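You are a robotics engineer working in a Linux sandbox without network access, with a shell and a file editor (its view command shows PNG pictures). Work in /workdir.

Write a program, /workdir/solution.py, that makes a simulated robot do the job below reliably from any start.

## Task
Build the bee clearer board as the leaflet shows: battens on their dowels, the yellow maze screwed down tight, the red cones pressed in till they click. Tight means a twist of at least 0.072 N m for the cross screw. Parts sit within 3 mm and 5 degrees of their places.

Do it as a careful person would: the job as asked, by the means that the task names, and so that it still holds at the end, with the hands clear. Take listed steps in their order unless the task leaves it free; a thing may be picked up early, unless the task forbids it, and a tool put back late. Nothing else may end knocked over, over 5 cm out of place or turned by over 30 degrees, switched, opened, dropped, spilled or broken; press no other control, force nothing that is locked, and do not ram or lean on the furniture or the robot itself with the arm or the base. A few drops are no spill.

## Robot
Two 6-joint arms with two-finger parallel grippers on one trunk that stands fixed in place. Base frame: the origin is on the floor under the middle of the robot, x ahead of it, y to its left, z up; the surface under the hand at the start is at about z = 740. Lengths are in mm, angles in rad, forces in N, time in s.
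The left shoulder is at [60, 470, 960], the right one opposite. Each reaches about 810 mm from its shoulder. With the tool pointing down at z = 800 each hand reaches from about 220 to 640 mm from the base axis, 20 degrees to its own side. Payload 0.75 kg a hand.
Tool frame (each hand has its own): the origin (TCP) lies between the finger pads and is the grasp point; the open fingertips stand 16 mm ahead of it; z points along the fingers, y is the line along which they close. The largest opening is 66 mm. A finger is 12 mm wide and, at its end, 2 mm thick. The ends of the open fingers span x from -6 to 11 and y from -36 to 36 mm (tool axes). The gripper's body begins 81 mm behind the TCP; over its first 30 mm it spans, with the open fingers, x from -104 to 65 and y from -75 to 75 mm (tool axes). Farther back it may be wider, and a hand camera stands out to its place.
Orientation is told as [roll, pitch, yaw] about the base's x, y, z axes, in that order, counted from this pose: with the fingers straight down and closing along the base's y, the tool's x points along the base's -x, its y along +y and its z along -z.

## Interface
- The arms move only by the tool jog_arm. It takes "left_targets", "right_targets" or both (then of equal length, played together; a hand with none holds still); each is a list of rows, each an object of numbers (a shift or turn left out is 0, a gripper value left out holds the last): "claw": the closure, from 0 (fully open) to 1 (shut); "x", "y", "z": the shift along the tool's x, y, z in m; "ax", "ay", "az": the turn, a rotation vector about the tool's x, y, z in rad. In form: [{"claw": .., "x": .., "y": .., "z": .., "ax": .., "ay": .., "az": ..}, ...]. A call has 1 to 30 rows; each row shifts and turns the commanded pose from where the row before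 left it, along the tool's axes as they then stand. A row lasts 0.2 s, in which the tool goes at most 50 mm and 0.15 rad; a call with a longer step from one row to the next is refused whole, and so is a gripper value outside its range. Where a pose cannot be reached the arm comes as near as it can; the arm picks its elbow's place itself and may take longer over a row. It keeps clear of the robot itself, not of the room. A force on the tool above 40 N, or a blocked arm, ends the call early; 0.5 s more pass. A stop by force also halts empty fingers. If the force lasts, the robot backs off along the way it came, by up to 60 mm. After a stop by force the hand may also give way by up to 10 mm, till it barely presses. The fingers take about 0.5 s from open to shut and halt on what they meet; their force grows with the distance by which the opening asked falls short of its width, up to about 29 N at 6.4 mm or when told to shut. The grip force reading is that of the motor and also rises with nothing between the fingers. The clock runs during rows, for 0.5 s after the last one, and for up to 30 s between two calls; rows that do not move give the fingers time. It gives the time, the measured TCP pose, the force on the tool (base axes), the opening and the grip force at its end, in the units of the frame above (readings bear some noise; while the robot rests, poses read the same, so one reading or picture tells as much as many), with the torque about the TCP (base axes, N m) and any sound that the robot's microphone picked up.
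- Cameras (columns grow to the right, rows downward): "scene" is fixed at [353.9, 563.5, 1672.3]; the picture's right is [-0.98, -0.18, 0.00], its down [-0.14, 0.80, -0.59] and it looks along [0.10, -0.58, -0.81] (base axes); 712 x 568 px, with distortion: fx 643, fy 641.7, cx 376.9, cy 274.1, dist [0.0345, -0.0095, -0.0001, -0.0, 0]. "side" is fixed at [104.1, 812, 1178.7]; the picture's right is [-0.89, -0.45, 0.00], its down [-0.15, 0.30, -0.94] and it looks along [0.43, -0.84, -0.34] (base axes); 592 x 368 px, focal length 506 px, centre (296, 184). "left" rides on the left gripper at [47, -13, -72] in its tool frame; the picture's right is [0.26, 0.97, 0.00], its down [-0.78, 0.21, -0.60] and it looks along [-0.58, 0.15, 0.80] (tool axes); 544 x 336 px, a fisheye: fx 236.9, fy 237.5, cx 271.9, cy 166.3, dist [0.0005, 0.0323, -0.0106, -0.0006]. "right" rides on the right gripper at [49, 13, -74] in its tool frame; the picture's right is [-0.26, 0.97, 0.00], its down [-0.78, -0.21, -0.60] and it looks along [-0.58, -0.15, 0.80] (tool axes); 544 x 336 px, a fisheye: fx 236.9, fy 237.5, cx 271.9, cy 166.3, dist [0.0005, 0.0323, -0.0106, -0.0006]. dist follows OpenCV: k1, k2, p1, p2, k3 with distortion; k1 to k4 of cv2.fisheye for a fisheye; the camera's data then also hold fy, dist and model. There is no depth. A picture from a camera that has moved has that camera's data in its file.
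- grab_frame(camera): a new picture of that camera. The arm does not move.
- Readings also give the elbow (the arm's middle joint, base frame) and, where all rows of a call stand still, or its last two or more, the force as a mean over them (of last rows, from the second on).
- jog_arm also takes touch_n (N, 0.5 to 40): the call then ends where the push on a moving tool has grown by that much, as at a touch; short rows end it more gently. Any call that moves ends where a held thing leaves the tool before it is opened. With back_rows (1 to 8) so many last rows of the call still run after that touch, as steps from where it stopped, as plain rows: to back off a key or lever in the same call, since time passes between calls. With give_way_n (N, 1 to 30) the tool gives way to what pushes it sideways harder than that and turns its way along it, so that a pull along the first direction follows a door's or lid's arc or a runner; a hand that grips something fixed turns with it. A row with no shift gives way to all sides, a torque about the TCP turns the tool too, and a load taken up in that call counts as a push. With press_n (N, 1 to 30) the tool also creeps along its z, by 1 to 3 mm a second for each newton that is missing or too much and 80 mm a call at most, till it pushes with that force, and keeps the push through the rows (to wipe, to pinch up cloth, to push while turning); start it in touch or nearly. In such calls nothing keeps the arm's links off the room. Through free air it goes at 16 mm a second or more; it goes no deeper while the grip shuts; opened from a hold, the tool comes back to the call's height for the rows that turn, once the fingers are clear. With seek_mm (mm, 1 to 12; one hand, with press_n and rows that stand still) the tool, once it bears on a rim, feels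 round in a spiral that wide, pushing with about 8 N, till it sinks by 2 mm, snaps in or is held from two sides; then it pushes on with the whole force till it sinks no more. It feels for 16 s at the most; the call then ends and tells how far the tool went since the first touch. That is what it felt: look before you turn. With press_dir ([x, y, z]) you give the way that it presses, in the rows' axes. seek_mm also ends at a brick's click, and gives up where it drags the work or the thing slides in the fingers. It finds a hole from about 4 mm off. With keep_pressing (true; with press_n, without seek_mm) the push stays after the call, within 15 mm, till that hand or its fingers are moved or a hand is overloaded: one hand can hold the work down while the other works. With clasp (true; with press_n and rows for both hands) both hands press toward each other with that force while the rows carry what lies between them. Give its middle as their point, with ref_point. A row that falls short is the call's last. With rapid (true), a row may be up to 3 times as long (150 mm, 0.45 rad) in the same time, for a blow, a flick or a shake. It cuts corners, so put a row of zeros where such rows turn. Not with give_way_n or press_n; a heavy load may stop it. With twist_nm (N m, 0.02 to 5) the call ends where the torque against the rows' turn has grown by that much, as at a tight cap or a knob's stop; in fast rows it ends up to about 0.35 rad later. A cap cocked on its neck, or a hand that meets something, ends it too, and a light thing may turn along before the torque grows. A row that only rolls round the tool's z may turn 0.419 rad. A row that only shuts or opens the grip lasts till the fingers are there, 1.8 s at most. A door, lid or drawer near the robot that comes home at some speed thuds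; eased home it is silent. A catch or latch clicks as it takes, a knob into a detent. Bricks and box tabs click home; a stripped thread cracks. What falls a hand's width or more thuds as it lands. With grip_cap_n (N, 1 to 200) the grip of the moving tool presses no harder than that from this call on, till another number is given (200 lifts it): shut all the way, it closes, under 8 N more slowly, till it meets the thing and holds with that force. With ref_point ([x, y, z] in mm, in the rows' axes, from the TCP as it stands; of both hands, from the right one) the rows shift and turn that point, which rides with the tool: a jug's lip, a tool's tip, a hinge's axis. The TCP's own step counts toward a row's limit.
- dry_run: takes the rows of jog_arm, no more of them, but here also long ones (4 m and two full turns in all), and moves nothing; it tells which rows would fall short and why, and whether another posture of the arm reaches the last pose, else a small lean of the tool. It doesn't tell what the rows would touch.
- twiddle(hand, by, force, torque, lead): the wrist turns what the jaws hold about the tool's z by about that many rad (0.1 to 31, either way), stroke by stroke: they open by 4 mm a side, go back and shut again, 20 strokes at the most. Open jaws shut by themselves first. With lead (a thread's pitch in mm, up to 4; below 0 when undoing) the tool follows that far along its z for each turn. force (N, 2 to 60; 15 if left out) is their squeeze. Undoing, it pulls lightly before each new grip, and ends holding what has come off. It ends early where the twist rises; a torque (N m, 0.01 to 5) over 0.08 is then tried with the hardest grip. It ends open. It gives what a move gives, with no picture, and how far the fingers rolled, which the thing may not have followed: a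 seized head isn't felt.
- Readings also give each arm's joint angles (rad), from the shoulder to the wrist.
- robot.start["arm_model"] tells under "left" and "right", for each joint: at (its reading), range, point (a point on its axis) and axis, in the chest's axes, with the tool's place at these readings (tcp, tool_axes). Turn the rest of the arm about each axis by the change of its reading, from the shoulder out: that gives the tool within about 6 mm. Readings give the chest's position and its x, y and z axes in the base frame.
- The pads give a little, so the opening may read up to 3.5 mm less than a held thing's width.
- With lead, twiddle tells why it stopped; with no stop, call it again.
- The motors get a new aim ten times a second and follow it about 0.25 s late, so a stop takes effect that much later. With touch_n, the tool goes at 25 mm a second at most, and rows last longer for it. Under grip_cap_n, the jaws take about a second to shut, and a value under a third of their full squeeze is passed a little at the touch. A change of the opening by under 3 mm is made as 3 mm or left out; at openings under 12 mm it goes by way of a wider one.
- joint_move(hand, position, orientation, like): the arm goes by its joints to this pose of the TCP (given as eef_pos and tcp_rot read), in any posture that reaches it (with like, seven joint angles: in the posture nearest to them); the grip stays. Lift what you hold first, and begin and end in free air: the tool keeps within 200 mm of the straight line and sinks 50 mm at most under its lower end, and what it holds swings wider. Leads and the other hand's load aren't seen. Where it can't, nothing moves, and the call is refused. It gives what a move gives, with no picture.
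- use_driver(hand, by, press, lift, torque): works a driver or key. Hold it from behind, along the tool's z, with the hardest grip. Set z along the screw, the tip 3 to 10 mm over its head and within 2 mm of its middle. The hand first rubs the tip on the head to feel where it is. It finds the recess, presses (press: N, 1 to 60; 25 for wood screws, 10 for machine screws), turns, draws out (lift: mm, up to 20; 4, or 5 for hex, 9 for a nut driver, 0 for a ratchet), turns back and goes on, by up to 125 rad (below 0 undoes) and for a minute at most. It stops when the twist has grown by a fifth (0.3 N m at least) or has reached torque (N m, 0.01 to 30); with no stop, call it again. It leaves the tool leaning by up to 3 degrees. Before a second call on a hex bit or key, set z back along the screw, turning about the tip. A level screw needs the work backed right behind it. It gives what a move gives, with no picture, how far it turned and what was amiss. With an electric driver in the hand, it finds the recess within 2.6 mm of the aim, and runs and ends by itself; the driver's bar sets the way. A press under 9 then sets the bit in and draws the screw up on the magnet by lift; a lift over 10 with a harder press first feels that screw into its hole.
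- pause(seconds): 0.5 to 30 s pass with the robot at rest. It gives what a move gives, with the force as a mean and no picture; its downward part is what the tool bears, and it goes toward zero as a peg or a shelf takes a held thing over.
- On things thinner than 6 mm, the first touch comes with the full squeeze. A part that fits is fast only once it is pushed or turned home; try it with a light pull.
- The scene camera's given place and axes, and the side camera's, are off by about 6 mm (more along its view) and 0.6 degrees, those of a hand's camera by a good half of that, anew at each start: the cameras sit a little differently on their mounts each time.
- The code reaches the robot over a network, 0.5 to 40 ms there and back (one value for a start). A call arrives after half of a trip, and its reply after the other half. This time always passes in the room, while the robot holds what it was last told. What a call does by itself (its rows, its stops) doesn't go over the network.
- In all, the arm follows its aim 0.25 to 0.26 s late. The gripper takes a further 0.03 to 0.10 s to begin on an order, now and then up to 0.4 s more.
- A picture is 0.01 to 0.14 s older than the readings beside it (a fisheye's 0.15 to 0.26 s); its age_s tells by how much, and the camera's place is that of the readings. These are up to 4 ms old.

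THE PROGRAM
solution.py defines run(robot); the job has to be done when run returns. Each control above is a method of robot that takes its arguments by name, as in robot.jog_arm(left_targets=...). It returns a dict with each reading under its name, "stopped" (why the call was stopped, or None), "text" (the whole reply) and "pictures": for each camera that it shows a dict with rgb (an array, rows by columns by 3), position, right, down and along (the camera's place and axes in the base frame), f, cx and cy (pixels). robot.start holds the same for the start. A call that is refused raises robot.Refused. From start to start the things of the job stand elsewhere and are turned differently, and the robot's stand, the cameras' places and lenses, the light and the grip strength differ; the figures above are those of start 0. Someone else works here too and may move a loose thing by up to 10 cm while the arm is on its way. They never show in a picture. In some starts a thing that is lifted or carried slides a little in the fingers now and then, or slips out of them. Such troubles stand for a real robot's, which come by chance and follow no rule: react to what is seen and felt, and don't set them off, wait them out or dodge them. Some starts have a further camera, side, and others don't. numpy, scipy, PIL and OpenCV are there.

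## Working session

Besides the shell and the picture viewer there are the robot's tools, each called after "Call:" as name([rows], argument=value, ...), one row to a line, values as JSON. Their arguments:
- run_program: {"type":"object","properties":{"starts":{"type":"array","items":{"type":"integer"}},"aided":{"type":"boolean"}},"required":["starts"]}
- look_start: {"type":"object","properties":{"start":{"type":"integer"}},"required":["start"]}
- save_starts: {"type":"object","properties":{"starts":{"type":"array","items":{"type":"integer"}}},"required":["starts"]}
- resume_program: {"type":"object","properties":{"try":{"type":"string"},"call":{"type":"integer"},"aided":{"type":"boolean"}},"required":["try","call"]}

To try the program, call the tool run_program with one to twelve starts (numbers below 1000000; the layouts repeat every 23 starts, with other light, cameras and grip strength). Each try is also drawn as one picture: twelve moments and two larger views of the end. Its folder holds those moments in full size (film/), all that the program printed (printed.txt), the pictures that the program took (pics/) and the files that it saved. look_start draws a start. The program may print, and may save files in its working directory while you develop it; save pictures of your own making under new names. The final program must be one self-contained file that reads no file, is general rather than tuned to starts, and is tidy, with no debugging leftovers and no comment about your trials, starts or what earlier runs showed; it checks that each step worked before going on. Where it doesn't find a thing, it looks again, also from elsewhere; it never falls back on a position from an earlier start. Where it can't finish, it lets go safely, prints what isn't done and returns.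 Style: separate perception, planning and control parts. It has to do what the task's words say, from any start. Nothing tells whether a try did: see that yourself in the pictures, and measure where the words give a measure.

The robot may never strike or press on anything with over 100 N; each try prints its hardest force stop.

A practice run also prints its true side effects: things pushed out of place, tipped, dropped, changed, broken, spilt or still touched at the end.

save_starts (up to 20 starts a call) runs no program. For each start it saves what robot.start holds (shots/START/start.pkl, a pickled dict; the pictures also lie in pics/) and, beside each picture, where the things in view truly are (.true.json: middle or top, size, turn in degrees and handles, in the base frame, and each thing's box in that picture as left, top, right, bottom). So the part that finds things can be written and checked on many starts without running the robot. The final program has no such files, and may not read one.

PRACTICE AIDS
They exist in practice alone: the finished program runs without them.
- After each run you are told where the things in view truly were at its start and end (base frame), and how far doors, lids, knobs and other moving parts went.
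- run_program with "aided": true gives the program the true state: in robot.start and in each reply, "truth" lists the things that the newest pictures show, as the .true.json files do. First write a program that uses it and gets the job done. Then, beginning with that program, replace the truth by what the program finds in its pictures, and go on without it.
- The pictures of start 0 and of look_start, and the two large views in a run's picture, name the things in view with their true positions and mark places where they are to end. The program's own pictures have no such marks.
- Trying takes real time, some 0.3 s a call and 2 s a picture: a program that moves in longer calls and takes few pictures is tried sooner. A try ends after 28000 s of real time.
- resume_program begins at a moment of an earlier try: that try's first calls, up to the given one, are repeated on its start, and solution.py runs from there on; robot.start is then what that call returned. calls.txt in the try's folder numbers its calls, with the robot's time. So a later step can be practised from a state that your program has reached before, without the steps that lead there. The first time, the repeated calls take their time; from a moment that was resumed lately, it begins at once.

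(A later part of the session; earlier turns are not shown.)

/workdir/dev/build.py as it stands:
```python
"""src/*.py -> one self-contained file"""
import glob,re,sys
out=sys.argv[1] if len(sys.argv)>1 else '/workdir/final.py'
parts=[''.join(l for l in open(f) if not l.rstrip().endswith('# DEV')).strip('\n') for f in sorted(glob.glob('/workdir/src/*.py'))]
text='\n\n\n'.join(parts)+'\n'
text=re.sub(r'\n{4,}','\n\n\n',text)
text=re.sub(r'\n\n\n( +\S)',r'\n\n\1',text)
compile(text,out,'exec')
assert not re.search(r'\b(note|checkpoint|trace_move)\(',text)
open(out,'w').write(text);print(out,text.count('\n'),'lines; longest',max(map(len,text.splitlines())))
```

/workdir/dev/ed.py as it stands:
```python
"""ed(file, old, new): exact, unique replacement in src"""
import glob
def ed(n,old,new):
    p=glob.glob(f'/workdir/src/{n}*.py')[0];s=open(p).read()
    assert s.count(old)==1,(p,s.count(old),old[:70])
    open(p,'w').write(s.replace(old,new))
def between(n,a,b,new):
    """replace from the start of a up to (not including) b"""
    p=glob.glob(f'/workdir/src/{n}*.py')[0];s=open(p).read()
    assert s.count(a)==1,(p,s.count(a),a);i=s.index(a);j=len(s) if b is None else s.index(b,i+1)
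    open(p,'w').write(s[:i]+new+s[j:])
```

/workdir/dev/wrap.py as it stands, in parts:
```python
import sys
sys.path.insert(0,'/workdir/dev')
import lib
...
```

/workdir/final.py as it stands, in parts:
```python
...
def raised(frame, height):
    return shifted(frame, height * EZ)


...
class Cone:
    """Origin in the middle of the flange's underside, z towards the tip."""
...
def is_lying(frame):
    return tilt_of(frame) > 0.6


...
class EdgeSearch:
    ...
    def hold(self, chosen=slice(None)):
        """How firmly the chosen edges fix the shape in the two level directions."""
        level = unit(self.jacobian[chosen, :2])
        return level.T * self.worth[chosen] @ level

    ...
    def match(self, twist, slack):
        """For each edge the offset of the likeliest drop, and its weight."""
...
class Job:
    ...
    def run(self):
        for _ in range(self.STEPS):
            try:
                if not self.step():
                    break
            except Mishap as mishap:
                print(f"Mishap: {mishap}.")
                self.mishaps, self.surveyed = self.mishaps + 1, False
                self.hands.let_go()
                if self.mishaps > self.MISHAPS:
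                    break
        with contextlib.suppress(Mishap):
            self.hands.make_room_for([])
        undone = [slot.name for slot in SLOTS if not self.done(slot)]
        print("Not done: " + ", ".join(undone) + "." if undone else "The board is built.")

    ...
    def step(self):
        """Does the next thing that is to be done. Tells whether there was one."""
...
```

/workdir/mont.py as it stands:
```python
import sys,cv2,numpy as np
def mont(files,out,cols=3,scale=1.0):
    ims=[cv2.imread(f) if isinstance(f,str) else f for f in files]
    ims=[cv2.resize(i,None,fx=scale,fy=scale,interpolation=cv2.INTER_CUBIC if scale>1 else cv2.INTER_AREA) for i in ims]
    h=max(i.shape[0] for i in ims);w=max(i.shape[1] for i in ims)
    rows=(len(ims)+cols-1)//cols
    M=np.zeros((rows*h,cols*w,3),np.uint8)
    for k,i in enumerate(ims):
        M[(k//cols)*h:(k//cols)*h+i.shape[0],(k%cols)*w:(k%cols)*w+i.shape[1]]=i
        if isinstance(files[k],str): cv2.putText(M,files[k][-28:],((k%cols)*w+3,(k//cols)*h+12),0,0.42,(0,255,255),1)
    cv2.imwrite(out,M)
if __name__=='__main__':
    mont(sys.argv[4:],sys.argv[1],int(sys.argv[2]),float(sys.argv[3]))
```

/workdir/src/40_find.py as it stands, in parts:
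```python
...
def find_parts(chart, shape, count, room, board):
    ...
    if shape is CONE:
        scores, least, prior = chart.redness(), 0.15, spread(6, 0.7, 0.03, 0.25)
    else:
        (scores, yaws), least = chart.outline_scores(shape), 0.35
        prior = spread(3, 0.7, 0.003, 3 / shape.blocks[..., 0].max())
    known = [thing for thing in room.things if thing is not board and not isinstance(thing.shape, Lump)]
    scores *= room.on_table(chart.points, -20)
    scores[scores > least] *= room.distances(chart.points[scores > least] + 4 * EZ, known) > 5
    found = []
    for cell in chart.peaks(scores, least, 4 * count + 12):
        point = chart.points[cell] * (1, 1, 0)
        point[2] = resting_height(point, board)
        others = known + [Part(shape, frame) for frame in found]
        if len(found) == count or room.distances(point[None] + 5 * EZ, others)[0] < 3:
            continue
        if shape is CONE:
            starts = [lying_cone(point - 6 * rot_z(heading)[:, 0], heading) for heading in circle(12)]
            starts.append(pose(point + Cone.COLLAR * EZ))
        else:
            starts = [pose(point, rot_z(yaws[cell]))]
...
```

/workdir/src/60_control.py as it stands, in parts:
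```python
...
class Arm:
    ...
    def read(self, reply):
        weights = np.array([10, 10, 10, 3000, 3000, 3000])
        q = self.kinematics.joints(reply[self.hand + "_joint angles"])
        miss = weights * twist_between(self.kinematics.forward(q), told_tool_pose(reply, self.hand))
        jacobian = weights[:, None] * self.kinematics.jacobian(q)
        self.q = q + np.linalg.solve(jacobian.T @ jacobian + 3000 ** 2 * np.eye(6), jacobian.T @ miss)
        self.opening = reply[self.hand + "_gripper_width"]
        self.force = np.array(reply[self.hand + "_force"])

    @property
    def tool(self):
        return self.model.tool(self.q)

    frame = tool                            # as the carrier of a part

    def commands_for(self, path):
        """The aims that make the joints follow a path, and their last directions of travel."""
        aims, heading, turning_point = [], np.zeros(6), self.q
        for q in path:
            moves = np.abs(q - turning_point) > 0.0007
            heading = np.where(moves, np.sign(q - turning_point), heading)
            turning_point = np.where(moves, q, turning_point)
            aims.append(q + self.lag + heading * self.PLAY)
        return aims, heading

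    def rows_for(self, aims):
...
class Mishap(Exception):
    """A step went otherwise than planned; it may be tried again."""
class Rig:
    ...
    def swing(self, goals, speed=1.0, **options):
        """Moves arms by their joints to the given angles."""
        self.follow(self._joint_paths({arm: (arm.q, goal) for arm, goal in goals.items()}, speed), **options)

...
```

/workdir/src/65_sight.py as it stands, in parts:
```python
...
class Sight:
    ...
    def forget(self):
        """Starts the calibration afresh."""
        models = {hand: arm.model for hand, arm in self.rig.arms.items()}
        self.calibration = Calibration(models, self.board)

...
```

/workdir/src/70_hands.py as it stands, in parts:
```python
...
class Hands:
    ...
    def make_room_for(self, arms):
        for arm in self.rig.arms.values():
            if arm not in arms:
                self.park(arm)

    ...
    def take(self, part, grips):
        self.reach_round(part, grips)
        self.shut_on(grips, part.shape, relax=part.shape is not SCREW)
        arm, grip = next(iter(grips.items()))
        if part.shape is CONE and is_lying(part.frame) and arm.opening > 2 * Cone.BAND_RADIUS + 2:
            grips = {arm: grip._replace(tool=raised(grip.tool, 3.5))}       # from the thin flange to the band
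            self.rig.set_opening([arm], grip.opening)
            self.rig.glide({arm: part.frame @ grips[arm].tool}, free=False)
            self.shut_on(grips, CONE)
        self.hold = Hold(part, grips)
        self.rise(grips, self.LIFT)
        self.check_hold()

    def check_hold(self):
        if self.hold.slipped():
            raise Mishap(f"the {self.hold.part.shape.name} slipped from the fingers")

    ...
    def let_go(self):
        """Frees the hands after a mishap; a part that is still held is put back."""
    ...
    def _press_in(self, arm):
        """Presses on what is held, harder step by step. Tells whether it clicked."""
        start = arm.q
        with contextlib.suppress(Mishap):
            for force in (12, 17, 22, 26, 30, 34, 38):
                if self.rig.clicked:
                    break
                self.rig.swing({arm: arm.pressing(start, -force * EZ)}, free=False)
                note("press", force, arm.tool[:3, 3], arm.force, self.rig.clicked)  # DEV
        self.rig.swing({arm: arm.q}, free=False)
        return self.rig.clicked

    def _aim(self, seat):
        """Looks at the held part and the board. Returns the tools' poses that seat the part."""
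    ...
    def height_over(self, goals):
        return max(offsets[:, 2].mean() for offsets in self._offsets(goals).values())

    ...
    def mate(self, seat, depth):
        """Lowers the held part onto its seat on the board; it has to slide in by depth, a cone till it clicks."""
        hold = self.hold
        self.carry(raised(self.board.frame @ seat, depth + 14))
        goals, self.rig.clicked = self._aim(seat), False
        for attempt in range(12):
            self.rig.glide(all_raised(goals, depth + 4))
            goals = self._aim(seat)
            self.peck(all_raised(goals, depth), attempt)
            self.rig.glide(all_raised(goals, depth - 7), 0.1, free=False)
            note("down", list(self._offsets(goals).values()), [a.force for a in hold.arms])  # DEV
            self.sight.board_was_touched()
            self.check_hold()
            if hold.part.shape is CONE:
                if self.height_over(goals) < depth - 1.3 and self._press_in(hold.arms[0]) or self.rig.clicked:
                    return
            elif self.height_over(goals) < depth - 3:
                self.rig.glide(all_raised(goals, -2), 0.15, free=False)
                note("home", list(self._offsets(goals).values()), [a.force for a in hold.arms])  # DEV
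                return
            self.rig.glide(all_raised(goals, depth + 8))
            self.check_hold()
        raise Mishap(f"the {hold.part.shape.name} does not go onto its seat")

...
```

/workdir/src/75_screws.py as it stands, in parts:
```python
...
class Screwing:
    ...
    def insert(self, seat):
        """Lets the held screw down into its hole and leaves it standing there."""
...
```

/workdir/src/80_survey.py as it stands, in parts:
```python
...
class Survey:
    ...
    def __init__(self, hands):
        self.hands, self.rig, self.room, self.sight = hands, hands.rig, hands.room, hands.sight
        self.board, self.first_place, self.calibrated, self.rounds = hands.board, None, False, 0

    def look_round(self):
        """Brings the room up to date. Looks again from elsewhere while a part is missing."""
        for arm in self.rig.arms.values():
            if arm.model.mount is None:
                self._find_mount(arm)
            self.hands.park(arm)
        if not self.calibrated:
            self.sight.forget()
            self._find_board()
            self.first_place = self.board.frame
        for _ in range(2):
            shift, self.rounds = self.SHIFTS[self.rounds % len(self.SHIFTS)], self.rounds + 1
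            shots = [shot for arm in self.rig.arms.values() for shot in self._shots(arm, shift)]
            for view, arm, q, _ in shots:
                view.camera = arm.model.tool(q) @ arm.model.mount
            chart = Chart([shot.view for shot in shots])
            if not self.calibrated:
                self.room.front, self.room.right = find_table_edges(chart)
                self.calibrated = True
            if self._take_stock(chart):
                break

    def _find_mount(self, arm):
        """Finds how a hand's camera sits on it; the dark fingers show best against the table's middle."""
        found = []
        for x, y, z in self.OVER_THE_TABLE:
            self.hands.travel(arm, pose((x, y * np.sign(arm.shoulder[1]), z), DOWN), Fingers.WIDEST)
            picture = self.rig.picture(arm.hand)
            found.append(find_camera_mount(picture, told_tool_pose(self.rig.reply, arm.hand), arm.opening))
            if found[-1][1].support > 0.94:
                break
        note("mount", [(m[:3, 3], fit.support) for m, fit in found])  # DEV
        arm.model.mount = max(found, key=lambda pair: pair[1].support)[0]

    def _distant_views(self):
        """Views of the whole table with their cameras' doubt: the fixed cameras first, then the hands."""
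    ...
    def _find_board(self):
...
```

```bash
cd /workdir; python - <<'E'
import sys;sys.path.insert(0,'/workdir/dev')
from ed import *
ed('70','''        if part.shape is CONE and is_lying(part.frame) and arm.opening > 2 * Cone.BAND_RADIUS + 2:
            grips = {arm: grip._replace(tool=raised(grip.tool, 3.5))}       # from the thin flange to the band
''','''        if part.shape is CONE and arm.opening > 2 * Cone.BAND_RADIUS + 2:       # on the thin flange, not on the band
            grips = {arm: grip._replace(tool=raised(grip.tool, 3.5 if is_lying(part.frame) else 2.0))}
''')
ed('70','''        goals, self.rig.clicked = self._aim(seat), False
        for attempt in range(12):
''','''        goals, self.rig.clicked, presses = self._aim(seat), False, 0
        for attempt in range(12):
''')
ed('70','''            if hold.part.shape is CONE:
                if self.height_over(goals) < depth - 1.3 and self._press_in(hold.arms[0]) or self.rig.clicked:
                    return
            elif self.height_over(goals) < depth - 3:
''','''            if hold.part.shape is CONE:
                if self.height_over(goals) < depth - 1.3:
                    self._press_in(hold.arms[0])
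                    presses += 1
                if self.rig.clicked:
                    return
            elif self.height_over(goals) < depth - 3:
''')
ed('70','''            self.check_hold()
        raise Mishap(f"the {hold.part.shape.name} does not go onto its seat")
''','''            self.check_hold()
            if presses == 4:
                break
        raise Mishap(f"the {hold.part.shape.name} does not go onto its seat")
''')
ed('70','''"""Presses on what is held, harder step by step. Tells whether it clicked."""''','''"""Presses on what is held, harder step by step, until it clicks."""''')
ed('70','''        self.rig.swing({arm: arm.q}, free=False)
        return self.rig.clicked
''','''        self.rig.swing({arm: arm.q}, free=False)
''')
ed('80','''        if not self.calibrated:
            self.sight.forget()
            self._find_board()
            self.first_place = self.board.frame
''','''        if not self.calibrated:
            self.sight.forget()
            self._find_board()
            if not self.assembly_begun:
                self.first_place = self.board.frame
''')
ed('80','''    def look_round(self):''','''    @property
    def assembly_begun(self):
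        return any(thing.seat is not None for thing in self.room.things)

    def distrust_calibration(self):
        """Makes the next look round measure the cameras and the arms afresh."""
        self.mounted, self.calibrated = [], False

    def look_round(self):''')
ed('80','''            if arm.model.mount is None:
                self._find_mount(arm)
''','''            if arm not in self.mounted:
                self._find_mount(arm)
''')
ed('80','''        self.board, self.first_place, self.calibrated, self.rounds = hands.board, None, False, 0
''','''        self.board, self.first_place, self.rounds = hands.board, None, 0
        self.distrust_calibration()
''')
ed('80','''        arm.model.mount = max(found, key=lambda pair: pair[1].support)[0]
''','''        arm.model.mount = max(found, key=lambda pair: pair[1].support)[0]
        self.mounted.append(arm)
''')
ed('80','''        found = []
        for x, y, z in self.OVER_THE_TABLE:''','''        found = []
        if self.assembly_begun:
            self.hands.make_room_for([arm])
        for x, y, z in self.OVER_THE_TABLE:''')
ed('90','''                self.hands.let_go()
                if self.mishaps > self.MISHAPS:
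                    break
''','''                self.hands.let_go()
                if self.mishaps > self.MISHAPS:
                    break
                if self.mishaps % 5 == 4:
                    self.survey.distrust_calibration()
''')
E
cat dev/wrap.py; grep -n "def mend" -A25 dev/lib.py; grep -n "def main" -A45 dev/lib.py; cat src/75_screws.py
```

```text
import sys
sys.path.insert(0,'/workdir/dev')
import lib
def run(robot): lib.main(robot,stop=lambda job:job.mishaps>4)
82:def mend(job):
83-    job.__dict__.setdefault('rakes',0);job.survey.__dict__.setdefault('rounds',1)
84-def main(robot,stop=lambda job:False,hook=None):
85-    import types,traceback
86-    cv2.setNumThreads(1)
87-    rec=Rec(robot);x=STATE['x']=types.SimpleNamespace(robot=rec,calls0=0,stop=stop,t0=time.time())
88-    if robot.start['time_s']>0: job,x.calls0=resumed(robot);job.rig.robot=rec;mend(job)
89-    else: job=Job(rec)
90-    try:
91-        if hook is None or not hook(job): job.run()
92-    except Stop: print('stopped')
93-    except Exception: note('CRASH',traceback.format_exc());print('CRASH',traceback.format_exc()[-300:])
94-    note('END','t=%.0f cpu=%.0f wall=%.0f'%(job.rig.reply['time_s'],time.process_time(),time.time()-x.t0))
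95-def trace_move(arm,before,path,heading,free):
96-    with open('moves.pkl','ab') as f: pickle.dump((arm.hand,before,np.array(path),heading,arm.aim,arm.q,arm.lag,free),f)
97-
98-class Replay:
99-    """feeds a run's logged replies again, from a checkpoint on"""
100-    class Refused(Exception): pass
101-    def __init__(s,run,ck):
102-        s.L=[e for e in readlog(run) if not e[0].startswith('note')];s.start=s.L[0][2]
103-        first=int(open(f'/workdir/runs/{run}/log.txt').readline()[1:].split(']')[0]) if s.start['time_s']>0 else 0
104-        s.k=ck-first;s.n=ck
105-    def __getattr__(s,name):
106-        def f(**k):
107-            s.k+=1;s.n+=1
84:def main(robot,stop=lambda job:False,hook=None):
85-    import types,traceback
86-    cv2.setNumThreads(1)
87-    rec=Rec(robot);x=STATE['x']=types.SimpleNamespace(robot=rec,calls0=0,stop=stop,t0=time.time())
88-    if robot.start['time_s']>0: job,x.calls0=resumed(robot);job.rig.robot=rec;mend(job)
89-    else: job=Job(rec)
90-    try:
91-        if hook is None or not hook(job): job.run()
92-    except Stop: print('stopped')
93-    except Exception: note('CRASH',traceback.format_exc());print('CRASH',traceback.format_exc()[-300:])
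94-    note('END','t=%.0f cpu=%.0f wall=%.0f'%(job.rig.reply['time_s'],time.process_time(),time.time()-x.t0))
95-def trace_move(arm,before,path,heading,free):
96-    with open('moves.pkl','ab') as f: pickle.dump((arm.hand,before,np.array(path),heading,arm.aim,arm.q,arm.lag,free),f)
97-
98-class Replay:
99-    """feeds a run's logged replies again, from a checkpoint on"""
100-    class Refused(Exception): pass
101-    def __init__(s,run,ck):
102-        s.L=[e for e in readlog(run) if not e[0].startswith('note')];s.start=s.L[0][2]
103-        first=int(open(f'/workdir/runs/{run}/log.txt').readline()[1:].split(']')[0]) if s.start['time_s']>0 else 0
104-        s.k=ck-first;s.n=ck
105-    def __getattr__(s,name):
106-        def f(**k):
107-            s.k+=1;s.n+=1
108-            if s.k>=len(s.L) or s.L[s.k][0]!=name: raise Stop
109-            return s.L[s.k][2]
110-        return f
111-def replay(run,ck,catch,until=10**9):
112-    """catch(n,label,*a) sees each note"""
113-    g=globals();r=Replay(run,ck)
114-    job=undump(f'/workdir/runs/{run}/ck/{ck}.ck')[0];job.rig.robot=r;STATE['job']=job;mend(job)
115-    def note(l,*a):
116-        if r.n>until: raise Stop
117-        catch(r.n,l,*a)
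118-    old=g['note'],g['checkpoint'];g['note']=note
119-    def cp(j):
120-        if r.k+1<len(r.L) and r.L[r.k+1][0]=='pause': r.pause()
121-    g['checkpoint']=cp
122-    try: job.run()
123-    except Stop: pass
124-    g['note'],g['checkpoint']=old
125-    return job
126-def crop(view,fit,point,half=50,scale=4):
127-    u=view.project(np.array([point]))[0];im=draw(view,[fit] if fit else [],scale);x,y=np.rint(u*scale).astype(int);h=half*scale
128-    im=cv2.copyMakeBorder(im,h,h,h,h,cv2.BORDER_CONSTANT);return im[y:y+2*h,x:x+2*h].copy()
129-def cases(shape,held=None,runs='05*'):


# ======================================================================================
# Control: setting and tightening screws
# ======================================================================================

class Screwing:
    """Sets screws into the maze and turns them home between the fingertips."""

    LONG_STROKE, SHORT_STROKE, LAST_STROKE, ROW_ROLL = 5.0, 2.4, 1.2, 0.4
    SEATING_TWIST, ASIDE = 0.04, 2.0

    def __init__(self, hands):
        self.hands, self.rig, self.sight = hands, hands.rig, hands.sight
        self.seated = self.proud = None     # of the screw that is being worked on

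    def insert(self, seat):
        """Lets the held screw down into its hole and leaves it standing there."""
        hold, (arm,) = self.hands.hold, self.hands.hold.arms
        self.seated = self.hands.board.frame @ seat
        # The shiny tip shows by its colour against the plain yellow between the maze's holes.
        sight = (self._tip_at(0)[arm] @ arm.model.mount)[:3, 3] - self.seated[:3, 3]
        aside = 5 * EZ + 10 * sight * (1, 1, 0) / sight[2] - 13.5 * np.sign(seat[0, 3]) * self.hands.board.frame[:3, 0]
        self.hands.carry(shifted(self.seated, aside + (Screw.LENGTH + 12) * EZ))
        for attempt in range(24):
            if attempt % 3 == 0:
                if self._measure(seat, aside) or attempt:
                    self._touch_off(seat)
                self.rig.glide(self._tip_at(6 * EZ))
            mouth = self._tip_at(0)
            self.hands.peck(mouth, attempt)
            if self.hands.height_over(mouth) < -1.8:
                for depth in (6, 9):
                    self.rig.glide(all_raised(mouth, -depth), free=False)
                    note("down", self.hands.height_over(mouth), arm.force)  # DEV
                self.hands.check_hold()
                if self.hands.height_over(mouth) < -5:
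                    note("in", self.rig.look(arm))  # DEV
                    self.hands.release()
                    hold.part.seat, hold.part.local = seat, raised(seat, Screw.STANDING)
                    return
            self.hands.rise([arm], 5 - self.hands.height_over(mouth))
            self.hands.check_hold()
        raise Mishap("the screw does not go into its hole")

    def _tip_at(self, offset):
        """The tool's pose that has the held screw upright, its tip so far from the hole's mouth."""
        return self.hands.hold.tools(shifted(self.seated, offset + Screw.LENGTH * EZ))

    def _measure(self, seat, aside):
        """Sees the held screw over the maze and sets it upright there. Tells whether it had slid in the fingers."""
        hold, (arm,) = self.hands.hold, self.hands.hold.arms
        first = hold.part.local
        for _ in range(3):
            self.rig.glide(self._tip_at(aside))
            self.rig.settle(self._tip_at(aside), 2.0, 2.0, tries=3)
            view = self.rig.look(arm)
            with contextlib.suppress(Mishap):
                self.seated = self.sight.screw_seat(arm, view, seat)
            self.sight.held(arm, view, hold)
            if tilt_of(hold.part.frame) < 0.12:
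                break
        return norm(hold.part.local[:3, 3] - first[:3, 3]) > 1.5

    def _touch_off(self, seat):
        """Measures the held screw with its tip set lightly on the maze."""
        hold, (arm,) = self.hands.hold, self.hands.hold.arms
        gap = apply(hold.part.frame, -Screw.LENGTH * EZ)[2] - self.seated[2, 3]
        self.rig.swing({arm: arm.pressing(arm.joints_for(raised(arm.tool, -gap - 2)), -3 * EZ)}, 0.1, free=False)
        self.hands.check_hold()
        view = self.rig.look(arm)
        with contextlib.suppress(Mishap):
            self.seated = self.sight.screw_seat(arm, view, seat)
            note("touch", apply(hold.part.frame, -Screw.LENGTH * EZ)[2] - self.seated[2, 3], arm.force)  # DEV
            self.sight.held_on_its_tip(arm, view, hold, self.seated[2, 3])
        self.hands.rise([arm], 6)

    def drive(self, screw):
        """Turns a standing screw down till it bears, and then tight."""
        arm = min(self.rig.arms.values(), key=lambda arm: upright_strain([arm], [screw.frame[:3, 3]])[0])
        self.hands.make_room_for([arm])
        self.seated, self.proud = self.hands.board.frame @ screw.seat, screw.local[2, 3] - screw.seat[2, 3]
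        self.hands.travel(arm, self._over(arm, 30, self.LONG_STROKE), 32)
        # A rubbing finger twists the hand too, so a twist counts only where the thread has run its length.
        for count in range(30):
            stroke = self.LONG_STROKE if self.proud > 0.9 else self.SHORT_STROKE
            self._grip(arm, screw, max(self.proud - 1, 0.4), stroke, 0.0, look=count % 3 == 0)
            turned, bears = self._turn(arm, stroke, 0.0, twist_nm=self.SEATING_TWIST)
            self.proud -= turned / (2 * np.pi) * Screw.PITCH
            screw.local = raised(screw.seat, max(self.proud, 0))
            if self.proud < (0.2 if bears else -0.7):
                break
        else:
            raise Mishap("the screw does not come down")
        # The pads hold more twist in a quick stroke than in a slow one.
        self.proud, tightened = 0.0, 0.0
        for count in range(14):
            self._grip(arm, screw, 0.4, self.LAST_STROKE, self.ASIDE, look=count % 2 == 0)
            tightened += self._turn(arm, self.LAST_STROKE, self.ASIDE)[0]
            if tightened > 6.5 * self.LAST_STROKE:
                return self.hands.rise([arm], self.hands.HOVER)
        raise Mishap("the fingers keep slipping off the screw")

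    def _over(self, arm, height, stroke, aside=0.0):
        """The tool's pose before a stroke, with the head so far aside along the pads."""
        axes = tool_axes(heading_of(self.seated[:3, 3] - arm.shoulder) + stroke / 2)
        return pose(self.seated[:3, 3] + (Fingers.TIP + height) * EZ - aside * axes[:, 0], axes)

    def _look(self, arm, screw, stroke):
        """Sees where the screw is, and how far it has still to go."""
        self.rig.glide({arm: raised(arm.tool, self.seated[2, 3] + Fingers.TIP + 15 - arm.tool[2, 3])}, opening=32)
        self.rig.swing({arm: arm.joints_for(self._over(arm, 15, stroke))})
        view = self.rig.look(arm)
        self.seated = self.sight.screw_seat(arm, view, screw.seat)
        seen = self.sight.standing_proud(view, screw, self.seated, max(self.proud, 0))
        note("proud", seen, self.proud)  # DEV
        if seen > self.proud + 1.3 and self.proud != 0:
            self.proud = (self.proud + seen) / 2
        self.rig.glide({arm: self._over(arm, max(self.proud, 0) + 3, stroke)}, opening=18)

    def _grip(self, arm, screw, height, stroke, aside, look):
        """Shuts the fingertips on the head, with the wrist wound back for a stroke."""
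        for attempt in range(4):
            if look or attempt:
                self._look(arm, screw, stroke)
            start = self._over(arm, height - 0.4 * attempt, stroke, aside)
            turn_back = arm.joints_for(start)[5] - arm.q[5]
            if abs(turn_back) > 0.3:
                self._roll(arm, turn_back, 0.0)
            self.rig.glide({arm: start}, free=False)
            self.rig.settle({arm: start}, 0.9, 0.7, tries=3)
            note("grip", twist_between(arm.tool, start)[:3])  # DEV
            with contextlib.suppress(Mishap):
                return self.hands.shut_on([arm], SCREW)
            self.rig.set_opening([arm], 18)
        raise Mishap("the fingers do not get hold of the screw's head")

    def _turn(self, arm, angle, aside, **options):
        """Turns the gripped head and lets go of it. Tells how far, and whether the twist ended the stroke."""
        start = arm.q[5]
        stopped = self._roll(arm, angle, aside, **options)
        turned = arm.q[5] - start if arm.opening > Screw.GRIPPED[0] else 0.0
        note("stroke", turned, arm.opening, (stopped or "")[:70])  # DEV
        self.rig.set_opening([arm], 18)
        return turned, "torque grew" in (stopped or "")

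    def _roll(self, arm, angle, aside, **options):
        """Rolls the tool quickly round a line that runs so far aside of its own axis."""
        pivot = arm.kinematics.forward(arm.aim) @ pose(aside * EX)
        angles = np.linspace(0, angle, int(np.ceil(abs(angle) / self.ROW_ROLL - 1e-6)) + 1)[1:]
        aims = [arm.kinematics.postures(pivot @ pose(axes=rot_z(a)) @ pose(-aside * EX))[0] for a in angles]
        return self.rig.send({arm: aims}, **options)
```

```bash
cd /workdir; python - <<'E'
import sys;sys.path.insert(0,'/workdir/dev')
from ed import *
ed('80','''        found = []
        if self.assembly_begun:
            self.hands.make_room_for([arm])
''','''        self.hands.make_room_for([arm])
        found = []
''')
E
grep -h "MISHAP" runs/05[4-9]_*/log.txt runs/06*/log.txt | sed 's/^\[[0-9]*\] //' | cut -c1-70 | sort | uniq -c | sort -rn | head -30; grep -l "left the tool\|slipped" runs/05[4-9]_*/log.txt runs/06*/log.txt; cat runs/065_start121/printed.txt; for r in runs/06[46]_*; do grep -A1 -h "WORK screw" $r/log.txt | grep " fit " | awk '{printf "%s:%s ",$3,$NF}'; done
```

```text
      6 MISHAP no screw is to be found
      5 MISHAP the cone is not seen where it was
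      5 MISHAP the board is out of reach
      5 MISHAP stopped in row 4 (right hand): the force on the tool passed its
      3 MISHAP the short batten is not seen where it was
      3 MISHAP the screw does not go into its hole
      3 MISHAP no maze can be taken where it lies
      2 MISHAP the short batten does not sit on its seat
      2 MISHAP the cone does not go onto its seat
      2 MISHAP the board is not seen where it was
      2 MISHAP no maze is to be found
      2 MISHAP no cone is to be found
      1 MISHAP the short batten does not go between the long ones
      1 MISHAP the long batten is not seen where it was
      1 MISHAP the left arm cannot reach [582. 169. 790.]
      1 MISHAP the left arm cannot reach [448.  47. 778.]
      1 MISHAP the left arm cannot reach [448.  43. 781.]
      1 MISHAP stopped in row 3 (right hand): the force on the tool passed its
      1 MISHAP stopped in row 27 (right hand): the held thing left the tool; t
      1 MISHAP no long batten can be taken where it lies
runs/055_start48/log.txt
runs/061_start80/log.txt
runs/061_start83/log.txt
runs/061_start91/log.txt
runs/063_start85/log.txt
runs/064_start100/log.txt
runs/064_start102/log.txt
runs/066_start117/log.txt
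runs/066_start132/log.txt
Mishap: stopped in row 10 (right hand): the held thing left the tool; the commanded pose is now the measured one.
Mishap: stopped in row 4 (left hand): the held thing left the tool; the commanded pose is now the measured one.
The board is built.
```

```bash
cd /workdir; grep -H "left the tool\|slipped" runs/05[4-9]_*/log.txt runs/06*/log.txt | cut -c1-170; for r in runs/06[46]_*; do grep -A1 -h "WORK screw" $r/log.txt | grep "fit " | awk '{printf "%s:%s ",$3,$NF}'; done; echo; for r in runs/06[1346]_*; do echo -n "$(basename $r | cut -c10-): "; python - $r <<'E'
import sys,re
n=0;out=[]
for l in open(sys.argv[1]+'/log.txt'):
    m=re.match(r'\[(\d+)\] (long batten|short batten|maze|cone|screw) #\d+ ([\d.]+) \d+ w[\d.]+ \(([^)]*)\)',l)
    if m:
        v=[float(x) for x in m[4].split()]
        if m[2] in('maze','screw','cone','short batten') and prev_shut and (sum(x*x for x in v[:3])**.5>(5 if m[2]!='screw' else 2.2)): out.append(f"{m[2][:2]}{m[1]}")
    if ' shut ' in l: prev_shut=True
    if ' CK ' in l or 'stroke' in l: prev_shut=False
print(' '.join(out))
E
done
```

```text
runs/055_start48/log.txt:[737] MISHAP stopped in row 27 (right hand): the held thing left the tool; the commanded pose is now the measured one
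runs/061_start80/log.txt:[524] stroke 1.72 0.00 stopped in row 5 (right hand): the held thing left the tool; the comma
runs/061_start80/log.txt:[532] stroke 0.84 0.00 stopped in row 3 (right hand): the held thing left the tool; the comma
runs/061_start83/log.txt:[368] stroke 2.27 0.00 stopped in row 6 (right hand): the held thing left the tool; the comma
runs/061_start91/log.txt:[375] stroke 0.79 0.00 stopped in row 3 (right hand): the held thing left the tool; the comma
runs/063_start85/log.txt:[523] stroke 0.76 0.00 stopped in row 3 (right hand): the held thing left the tool; the comma
runs/064_start100/log.txt:[556] stroke 0.83 0.00 stopped in row 3 (right hand): the held thing left the tool; the comma
runs/064_start102/log.txt:[414] stroke 0.81 0.00 stopped in row 3 (right hand): the held thing left the tool; the comma
runs/066_start117/log.txt:[446] stroke 0.00 0.00 stopped in row 3 (left hand): the held thing left the tool; the comman
runs/066_start132/log.txt:[400] stroke 0.00 0.00 stopped in row 6 (left hand): the held thing left the tool; the comman

80: sh214 sc282
82: co592
83: 
84: 
86: sh262 sh268 sh273 sh278
87: sh222
89: sh152 co748
91: 
109: co569 co682
70: sc265
71: co618
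72: 
76: 
81: ma232 sc262 co618 co670
85: sc338 co619 co790
88: sh187 sc264
100: co696 co742
101: co623
102: co702
108: co762
113: sh162 sc267
92: 
93: sh180
96: sc263 co682
97: 
98: sh286
117: sh203
118: sc286
121: sh175 co715
122: 
126: 
127: 
128: 
129: 
130: co853
132: sh172 co777
```

```bash
cd /workdir
cp dev/wrap.py solution.py; python dev/build.py /tmp/w/final_try.py && python -c "import ast;ast.parse(open('/tmp/w/final_try.py').read())"
```

```text
/tmp/w/final_try.py 2702 lines; longest 131
```

Call:
run_program(starts=[122,127,133,134,135,136,137,138,139,140])

```text
start 122: the program ran to its end; ended at 1401 s after 807 calls; force stops 0; side effects: none; picture: runs/067_start122/film.png
truly, at the start (base frame, mm): clearer board middle [606.0, -136.0, 753.0], turned -93.0 degrees; long batten middle [330.0, -155.0, 749.0], turned -89.0 degrees; short batten middle [557.0, 170.0, 749.0], turned 0.0 degrees; long batten middle [411.0, -126.0, 749.0], turned -98.0 degrees; short batten middle [593.0, 234.0, 749.0], turned 11.0 degrees; escape maze middle [488.0, -468.0, 745.0], turned -17.0 degrees; escape cone middle [525.0, 324.0, 752.0], turned -15.0 degrees; escape cone middle [387.0, 300.0, 752.0], turned -170.0 degrees; escape cone middle [363.0, -470.0, 752.0], turned 119.0 degrees; escape cone middle [379.0, -594.0, 752.0], turned 52.0 degrees; stubby screwdriver middle [547.0, -559.0, 756.0], turned 6.0 degrees
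truly, at the end (base frame, mm): clearer board middle [393.0, -120.0, 753.0], turned -90.0 degrees; long batten middle [488.0, -120.0, 758.0], turned -89.0 degrees; short batten middle [391.0, 130.0, 758.0], turned 0.0 degrees; long batten middle [298.0, -121.0, 758.0], turned -89.0 degrees; short batten middle [395.0, -371.0, 758.0], turned -180.0 degrees; escape maze middle [393.0, -120.0, 754.0], turned 91.0 degrees; escape cone middle [354.0, 49.0, 769.0], turned 4.0 degrees; escape cone middle [430.0, 50.0, 769.0], turned 22.0 degrees; escape cone middle [432.0, -290.0, 769.0], turned 41.0 degrees; escape cone middle [356.0, -291.0, 769.0], turned 97.0 degrees; cross screw middle [393.0, -190.0, 753.0], turned -150.0 degrees; cross screw middle [392.0, -50.0, 753.0], turned -128.0 degrees; wing nut middle [476.0, 635.0, 862.0], turned -30.0 degrees; scrap tray middle [545.0, 450.0, 751.0], turned -90.0 degrees; stubby screwdriver middle [547.0, -559.0, 756.0], turned 6.0 degrees; roof board middle [505.0, 685.0, 845.0], turned -30.0 degrees
The board is built.

start 127: the program ran to its end; ended at 1548 s after 877 calls; force stops 0; side effects: none; picture: runs/067_start127/film.png
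truly, at the start (base frame, mm): clearer board middle [548.0, -142.0, 753.0], turned -93.0 degrees; long batten middle [345.0, -77.0, 749.0], turned -87.0 degrees; short batten middle [609.0, 326.0, 749.0], turned 6.0 degrees; long batten middle [400.0, -135.0, 749.0], turned -90.0 degrees; short batten middle [507.0, 151.0, 749.0], turned -179.0 degrees; escape maze middle [540.0, -455.0, 745.0], turned 0.0 degrees; escape cone middle [471.0, 258.0, 752.0], turned 78.0 degrees; escape cone middle [358.0, 387.0, 752.0], turned 170.0 degrees; escape cone middle [457.0, -557.0, 752.0], turned -79.0 degrees; escape cone middle [352.0, -490.0, 752.0], turned -88.0 degrees; stubby screwdriver middle [631.0, -558.0, 756.0], turned 11.0 degrees
truly, at the end (base frame, mm): clearer board middle [401.0, -106.0, 753.0], turned -90.0 degrees; long batten middle [496.0, -106.0, 758.0], turned -90.0 degrees; short batten middle [402.0, -356.0, 758.0], turned -180.0 degrees; long batten middle [306.0, -106.0, 758.0], turned -90.0 degrees; short batten middle [401.0, 144.0, 758.0], turned -180.0 degrees; escape maze middle [401.0, -107.0, 754.0], turned 90.0 degrees; escape cone middle [439.0, 64.0, 769.0], turned 128.0 degrees; escape cone middle [363.0, 63.0, 769.0], turned -75.0 degrees; escape cone middle [440.0, -276.0, 769.0], turned 4.0 degrees; escape cone middle [364.0, -277.0, 769.0], turned 94.0 degrees; cross screw middle [401.0, -176.0, 753.0], turned 6.0 degrees; cross screw middle [401.0, -36.0, 753.0], turned -141.0 degrees; wing nut middle [476.0, 635.0, 862.0], turned -30.0 degrees; scrap tray middle [545.0, 450.0, 751.0], turned -90.0 degrees; roof board middle [505.0, 685.0, 845.0], turned -30.0 degrees; nest board middle [505.0, 685.0, 829.0], turned -30.0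 degrees
Mishap: stopped in row 4 (left hand): the held thing left the tool; the commanded pose is now the measured one.
Mishap: stopped in row 25 (right hand): the held thing left the tool; the commanded pose is now the measured one.
The board is built.

start 133: the program ran to its end; ended at 587 s after 277 calls; force stops 2, the hardest at 60 N; side effects: none; picture: runs/067_start133/film.png
truly, at the start (base frame, mm): clearer board middle [591.0, -100.0, 753.0], turned -90.0 degrees; long batten middle [393.0, -90.0, 749.0], turned -92.0 degrees; short batten middle [483.0, 221.0, 749.0], turned -179.0 degrees; long batten middle [446.0, -105.0, 749.0], turned -91.0 degrees; short batten middle [683.0, 296.0, 749.0], turned 18.0 degrees; escape maze middle [543.0, -427.0, 745.0], turned -6.0 degrees; escape cone middle [519.0, 359.0, 752.0], turned -133.0 degrees; escape cone middle [433.0, 312.0, 752.0], turned -42.0 degrees; escape cone middle [410.0, -408.0, 752.0], turned -151.0 degrees; escape cone middle [390.0, -480.0, 752.0], turned 88.0 degrees
truly, at the end (base frame, mm): clearer board middle [591.0, -100.0, 753.0], turned -90.0 degrees; long batten middle [393.0, -90.0, 749.0], turned -92.0 degrees; short batten middle [483.0, 221.0, 749.0], turned -179.0 degrees; long batten middle [446.0, -105.0, 749.0], turned -91.0 degrees; short batten middle [683.0, 296.0, 749.0], turned 18.0 degrees; escape maze middle [543.0, -427.0, 745.0], turned -6.0 degrees; escape cone middle [519.0, 359.0, 752.0], turned -133.0 degrees; escape cone middle [433.0, 312.0, 752.0], turned -42.0 degrees; escape cone middle [410.0, -408.0, 752.0], turned -151.0 degrees; escape cone middle [390.0, -480.0, 752.0], turned 88.0 degrees; scrap tray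 middle [595.0, 500.0, 751.0], turned -90.0 degrees; nest board middle [555.0, 735.0, 814.0], turned -30.0 degrees; moldy nest board middle [555.0, 735.0, 799.0], turned -30.0 degrees; nest board middle [555.0, 735.0, 784.0], turned -30.0 degrees; nest board middle [555.0, 735.0, 769.0], turned -30.0 degrees; nest block foot middle [555.0, 735.0, 804.0], turned -30.0 degrees
Mishap: no long batten is to be found.
Mishap: stopped in row 10 (right hand): the force on the tool passed its limit at 60 N (the readings are from after the stop); the commanded pose is now the measured one.
Mishap: no long batten is to be found.
Mishap: no long batten is to be found.
Mishap: stopped in row 10 (right hand): the force on the tool passed its limit at 48 N (the readings are from after the stop); the commanded pose is now the measured one.
stopped

start 134: the program ran to its end; ended at 1837 s after 1022 calls; force stops 0; side effects: none; picture: runs/067_start134/film.png
truly, at the start (base frame, mm): clearer board middle [557.0, -132.0, 753.0], turned -96.0 degrees; long batten middle [333.0, -101.0, 749.0], turned -88.0 degrees; short batten middle [566.0, 177.0, 749.0], turned -5.0 degrees; long batten middle [383.0, -176.0, 749.0], turned -89.0 degrees; short batten middle [706.0, 252.0, 749.0], turned -168.0 degrees; escape maze middle [544.0, -447.0, 745.0], turned -178.0 degrees; escape cone middle [396.0, 320.0, 752.0], turned 156.0 degrees; escape cone middle [356.0, 204.0, 752.0], turned -42.0 degrees; escape cone middle [546.0, -586.0, 752.0], turned 139.0 degrees; escape cone middle [371.0, -556.0, 752.0], turned -160.0 degrees; stubby screwdriver middle [517.0, -531.0, 756.0], turned 0.0 degrees
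truly, at the end (base frame, mm): clearer board middle [399.0, -119.0, 753.0], turned -90.0 degrees; long batten middle [494.0, -119.0, 758.0], turned -90.0 degrees; short batten middle [399.0, 131.0, 758.0], turned 0.0 degrees; long batten middle [303.0, -120.0, 758.0], turned -90.0 degrees; short batten middle [399.0, -370.0, 758.0], turned 0.0 degrees; escape maze middle [399.0, -120.0, 754.0], turned -90.0 degrees; escape cone middle [436.0, 51.0, 769.0], turned 175.0 degrees; escape cone middle [360.0, 50.0, 769.0], turned 94.0 degrees; escape cone middle [361.0, -290.0, 769.0], turned 131.0 degrees; escape cone middle [437.0, -289.0, 769.0], turned 37.0 degrees; cross screw middle [399.0, -189.0, 753.0], turned -129.0 degrees; cross screw middle [399.0, -49.0, 753.0], turned -177.0 degrees; wing nut middle [476.0, 635.0, 862.0], turned -30.0 degrees; stubby screwdriver middle [517.0, -531.0, 756.0], turned 0.0 degrees; scrap tray middle [545.0, 450.0, 751.0], turned -90.0 degrees; roof board middle [505.0, 685.0, 845.0], turned -30.0 degrees
Mishap: the short batten does not sit on its seat.
Mishap: the short batten does not go between the long ones.
Mishap: stopped in row 4 (left hand): the held thing left the tool; the commanded pose is now the measured one.
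The board is built.

start 135: the program ran to its end; ended at 1559 s after 923 calls; force stops 0; side effects: none; picture: runs/067_start135/film.png
truly, at the start (base frame, mm): clearer board middle [636.0, -79.0, 753.0], turned -92.0 degrees; long batten middle [391.0, -107.0, 749.0], turned -87.0 degrees; short batten middle [614.0, 237.0, 749.0], turned 7.0 degrees; long batten middle [458.0, 31.0, 749.0], turned -90.0 degrees; short batten middle [630.0, 374.0, 749.0], turned 20.0 degrees; escape maze middle [601.0, -420.0, 745.0], turned 1.0 degrees; escape cone middle [395.0, 263.0, 752.0], turned 74.0 degrees; escape cone middle [439.0, 425.0, 752.0], turned -96.0 degrees; escape cone middle [431.0, -439.0, 752.0], turned -31.0 degrees; escape cone middle [435.0, -526.0, 752.0], turned -97.0 degrees
truly, at the end (base frame, mm): clearer board middle [433.0, -10.0, 753.0], turned -91.0 degrees; long batten middle [528.0, -11.0, 758.0], turned -91.0 degrees; short batten middle [437.0, 240.0, 758.0], turned -1.0 degrees; long batten middle [338.0, -9.0, 758.0], turned -91.0 degrees; short batten middle [430.0, -260.0, 758.0], turned 179.0 degrees; escape maze middle [433.0, -10.0, 754.0], turned 89.0 degrees; escape cone middle [474.0, 159.0, 769.0], turned -62.0 degrees; escape cone middle [398.0, 161.0, 769.0], turned -12.0 degrees; escape cone middle [469.0, -180.0, 769.0], turned 79.0 degrees; escape cone middle [393.0, -179.0, 769.0], turned 59.0 degrees; cross screw middle [432.0, -80.0, 753.0], turned -171.0 degrees; cross screw middle [434.0, 60.0, 753.0], turned -57.0 degrees; wing nut middle [526.0, 685.0, 862.0], turned -30.0 degrees; scrap tray middle [595.0, 500.0, 751.0], turned -90.0 degrees; stubby screwdriver middle [633.0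, -493.0, 756.0], turned -1.0 degrees; roof board middle [555.0, 735.0, 845.0], turned -30.0 degrees
The board is built.

start 136: the program ran to its end; ended at 1372 s after 802 calls; force stops 0; side effects: none; picture: runs/067_start136/film.png
truly, at the start (base frame, mm): clearer board middle [640.0, -91.0, 753.0], turned -91.0 degrees; long batten middle [393.0, -99.0, 749.0], turned -89.0 degrees; short batten middle [674.0, 237.0, 749.0], turned -18.0 degrees; long batten middle [475.0, -68.0, 749.0], turned -92.0 degrees; short batten middle [653.0, 331.0, 749.0], turned -6.0 degrees; escape maze middle [611.0, -412.0, 745.0], turned -10.0 degrees; escape cone middle [425.0, 392.0, 752.0], turned -170.0 degrees; escape cone middle [423.0, 292.0, 752.0], turned 132.0 degrees; escape cone middle [401.0, -450.0, 752.0], turned -94.0 degrees; escape cone middle [393.0, -519.0, 752.0], turned 151.0 degrees; stubby screwdriver middle [537.0, -501.0, 756.0], turned 16.0 degrees
truly, at the end (base frame, mm): clearer board middle [439.0, -36.0, 753.0], turned -92.0 degrees; long batten middle [534.0, -39.0, 758.0], turned -91.0 degrees; short batten middle [446.0, 214.0, 758.0], turned -2.0 degrees; long batten middle [344.0, -33.0, 758.0], turned -92.0 degrees; short batten middle [432.0, -286.0, 758.0], turned 178.0 degrees; escape maze middle [439.0, -36.0, 754.0], turned 89.0 degrees; escape cone middle [406.0, 135.0, 769.0], turned 22.0 degrees; escape cone middle [482.0, 133.0, 769.0], turned -8.0 degrees; escape cone middle [472.0, -207.0, 769.0], turned 32.0 degrees; escape cone middle [396.0, -205.0, 769.0], turned -126.0 degrees; cross screw middle [437.0, -106.0, 753.0], turned 150.0 degrees; cross screw middle [441.0, 34.0, 753.0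], turned -95.0 degrees; stubby screwdriver middle [537.0, -501.0, 756.0], turned 16.0 degrees; wing nut middle [526.0, 685.0, 862.0], turned -30.0 degrees; scrap tray middle [595.0, 500.0, 751.0], turned -90.0 degrees; roof board middle [555.0, 735.0, 845.0], turned -30.0 degrees
The board is built.

start 137: the program ran to its end; ended at 790 s after 417 calls; force stops 1, the hardest at 40 N; side effects: none; picture: runs/067_start137/film.png
truly, at the start (base frame, mm): clearer board middle [571.0, -150.0, 753.0], turned -89.0 degrees; long batten middle [360.0, -132.0, 749.0], turned -91.0 degrees; short batten middle [653.0, 334.0, 749.0], turned -167.0 degrees; long batten middle [416.0, -82.0, 749.0], turned -93.0 degrees; short batten middle [704.0, 208.0, 749.0], turned -22.0 degrees; escape maze middle [537.0, -474.0, 745.0], turned 9.0 degrees; escape cone middle [360.0, 281.0, 752.0], turned 153.0 degrees; escape cone middle [455.0, 251.0, 752.0], turned 107.0 degrees; escape cone middle [432.0, -588.0, 752.0], turned 143.0 degrees; escape cone middle [346.0, -512.0, 752.0], turned 168.0 degrees; stubby screwdriver middle [601.0, -549.0, 756.0], turned 0.0 degrees; leaflet middle [848.0, -201.0, 873.0], turned -96.0 degrees
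truly, at the end (base frame, mm): clearer board middle [395.0, -103.0, 753.0], turned -89.0 degrees; long batten middle [490.0, -103.0, 758.0], turned -89.0 degrees; short batten middle [654.0, 331.0, 749.0], turned -167.0 degrees; long batten middle [300.0, -105.0, 758.0], turned -89.0 degrees; short batten middle [388.0, 146.0, 766.0], turned 1.0 degrees; escape maze middle [537.0, -474.0, 745.0], turned 9.0 degrees; escape cone middle [360.0, 281.0, 752.0], turned 153.0 degrees; escape cone middle [455.0, 251.0, 752.0], turned 107.0 degrees; escape cone middle [432.0, -588.0, 752.0], turned 143.0 degrees; escape cone middle [346.0, -512.0, 752.0], turned 168.0 degrees; scrap tray middle [545.0, 450.0, 751.0], turned -90.0 degrees; stubby screwdriver middle [601.0, -549.0, 756.0], turned 0.0 degrees; nest board middle [505.0, 685.0, 829.0], turned -30.0 degrees; roof board middle [505.0, 685.0, 845.0], turned -30.0 degrees; nest board middle [505.0, 685.0, 814.0], turned -30.0 degrees; moldy nest board middle [505.0, 685.0, 799.0], turned -30.0 degrees
Mishap: the short batten does not sit on its seat.
Mishap: the short batten does not sit on its seat.
Mishap: the short batten is not seen where it was.
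Mishap: stopped in row 25 (right hand): the force on the tool passed its limit at 40 N (the readings are from after the stop); the commanded pose is now the measured one.
Mishap: the short batten does not go between the long ones.
stopped

start 138: the program ran to its end; ended at 1424 s after 823 calls; force stops 0; side effects: none; picture: runs/067_start138/film.png
truly, at the start (base frame, mm): clearer board middle [553.0, -136.0, 753.0], turned -91.0 degrees; long batten middle [347.0, -143.0, 749.0], turned -86.0 degrees; short batten middle [579.0, 189.0, 749.0], turned -12.0 degrees; long batten middle [403.0, -122.0, 749.0], turned -91.0 degrees; short batten middle [655.0, 297.0, 749.0], turned -173.0 degrees; escape maze middle [557.0, -447.0, 745.0], turned -1.0 degrees; escape cone middle [334.0, 197.0, 752.0], turned 156.0 degrees; escape cone middle [452.0, 293.0, 752.0], turned 133.0 degrees; escape cone middle [408.0, -451.0, 752.0], turned -42.0 degrees; escape cone middle [350.0, -531.0, 752.0], turned -74.0 degrees; stubby screwdriver middle [524.0, -548.0, 756.0], turned 31.0 degrees
truly, at the end (base frame, mm): clearer board middle [403.0, -107.0, 753.0], turned -90.0 degrees; long batten middle [498.0, -108.0, 758.0], turned -90.0 degrees; short batten middle [404.0, 143.0, 758.0], turned 0.0 degrees; long batten middle [307.0, -106.0, 758.0], turned -90.0 degrees; short batten middle [401.0, -357.0, 758.0], turned 0.0 degrees; escape maze middle [403.0, -107.0, 754.0], turned 90.0 degrees; escape cone middle [442.0, 63.0, 769.0], turned 11.0 degrees; escape cone middle [366.0, 64.0, 769.0], turned 91.0 degrees; escape cone middle [439.0, -277.0, 769.0], turned 58.0 degrees; escape cone middle [363.0, -276.0, 769.0], turned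 119.0 degrees; cross screw middle [402.0, -177.0, 753.0], turned 34.0 degrees; cross screw middle [403.0, -37.0, 753.0], turned 176.0 degrees; scrap tray middle [545.0, 450.0, 751.0], turned -90.0 degrees; stubby screwdriver middle [524.0, -548.0, 756.0], turned 31.0 degrees; roof board middle [505.0, 685.0, 845.0], turned -30.0 degrees; nest board middle [505.0, 685.0, 829.0], turned -30.0 degrees
The board is built.

start 139: the program ran to its end; ended at 1473 s after 849 calls; force stops 0; side effects: none; picture: runs/067_start139/film.png
truly, at the start (base frame, mm): clearer board middle [529.0, -199.0, 753.0], turned -90.0 degrees; long batten middle [285.0, -198.0, 749.0], turned -89.0 degrees; short batten middle [518.0, 97.0, 749.0], turned -3.0 degrees; long batten middle [363.0, -132.0, 749.0], turned -92.0 degrees; short batten middle [394.0, 252.0, 749.0], turned 13.0 degrees; escape maze middle [490.0, -505.0, 745.0], turned 0.0 degrees; escape cone middle [407.0, 174.0, 752.0], turned -38.0 degrees; escape cone middle [284.0, 114.0, 752.0], turned 133.0 degrees; escape cone middle [288.0, -565.0, 752.0], turned -94.0 degrees; escape cone middle [355.0, -526.0, 752.0], turned -176.0 degrees; stubby screwdriver middle [492.0, -575.0, 756.0], turned -4.0 degrees
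truly, at the end (base frame, mm): clearer board middle [386.0, -124.0, 753.0], turned -92.0 degrees; long batten middle [481.0, -126.0, 758.0], turned -92.0 degrees; short batten middle [379.0, -373.0, 758.0], turned 178.0 degrees; long batten middle [291.0, -121.0, 758.0], turned -92.0 degrees; short batten middle [393.0, 127.0, 758.0], turned 178.0 degrees; escape maze middle [386.0, -124.0, 754.0], turned 89.0 degrees; escape cone middle [429.0, 45.0, 769.0], turned 149.0 degrees; escape cone middle [353.0, 47.0, 769.0], turned 44.0 degrees; escape cone middle [419.0, -295.0, 769.0], turned 84.0 degrees; escape cone middle [343.0, -293.0, 769.0], turned -70.0 degrees; cross screw middle [384.0, -194.0, 753.0], turned -72.0 degrees; cross screw middle [388.0, -54.0, 753.0], turned -29.0 degrees; scrap tray middle [495.0, 400.0, 751.0], turned -90.0 degrees; stubby screwdriver middle [492.0, -575.0, 756.0], turned -4.0 degrees
The board is built.

start 140: the program ran to its end; ended at 1659 s after 991 calls; force stops 0; side effects: none; picture: runs/067_start140/film.png
truly, at the start (base frame, mm): clearer board middle [643.0, -78.0, 753.0], turned -95.0 degrees; long batten middle [411.0, -155.0, 749.0], turned -90.0 degrees; short batten middle [592.0, 222.0, 749.0], turned 0.0 degrees; long batten middle [470.0, -93.0, 749.0], turned -93.0 degrees; short batten middle [584.0, 285.0, 749.0], turned 165.0 degrees; escape maze middle [581.0, -430.0, 745.0], turned -11.0 degrees; escape cone middle [625.0, 386.0, 752.0], turned -9.0 degrees; escape cone middle [406.0, 224.0, 752.0], turned -110.0 degrees; escape cone middle [447.0, -448.0, 752.0], turned 152.0 degrees; escape cone middle [419.0, -530.0, 752.0], turned 67.0 degrees; stubby screwdriver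 middle [553.0, -515.0, 756.0], turned -2.0 degrees
truly, at the end (base frame, mm): clearer board middle [435.0, -14.0, 753.0], turned -91.0 degrees; long batten middle [530.0, -15.0, 758.0], turned -91.0 degrees; short batten middle [433.0, -264.0, 758.0], turned 179.0 degrees; long batten middle [340.0, -13.0, 758.0], turned -91.0 degrees; short batten middle [438.0, 236.0, 758.0], turned 179.0 degrees; escape maze middle [435.0, -14.0, 754.0], turned 89.0 degrees; escape cone middle [475.0, 155.0, 769.0], turned -93.0 degrees; escape cone middle [399.0, 156.0, 769.0], turned 13.0 degrees; escape cone middle [471.0, -184.0, 769.0], turned -43.0 degrees; escape cone middle [395.0, -184.0, 769.0], turned 34.0 degrees; cross screw middle [434.0, -84.0, 753.0], turned 3.0 degrees; cross screw middle [436.0, 56.0, 753.0], turned -69.0 degrees; stubby screwdriver middle [553.0, -515.0, 756.0], turned -2.0 degrees; scrap tray middle [595.0, 500.0, 751.0], turned -90.0 degrees
Mishap: stopped in row 24 (right hand): the held thing left the tool; the commanded pose is now the measured one.
The board is built.
```

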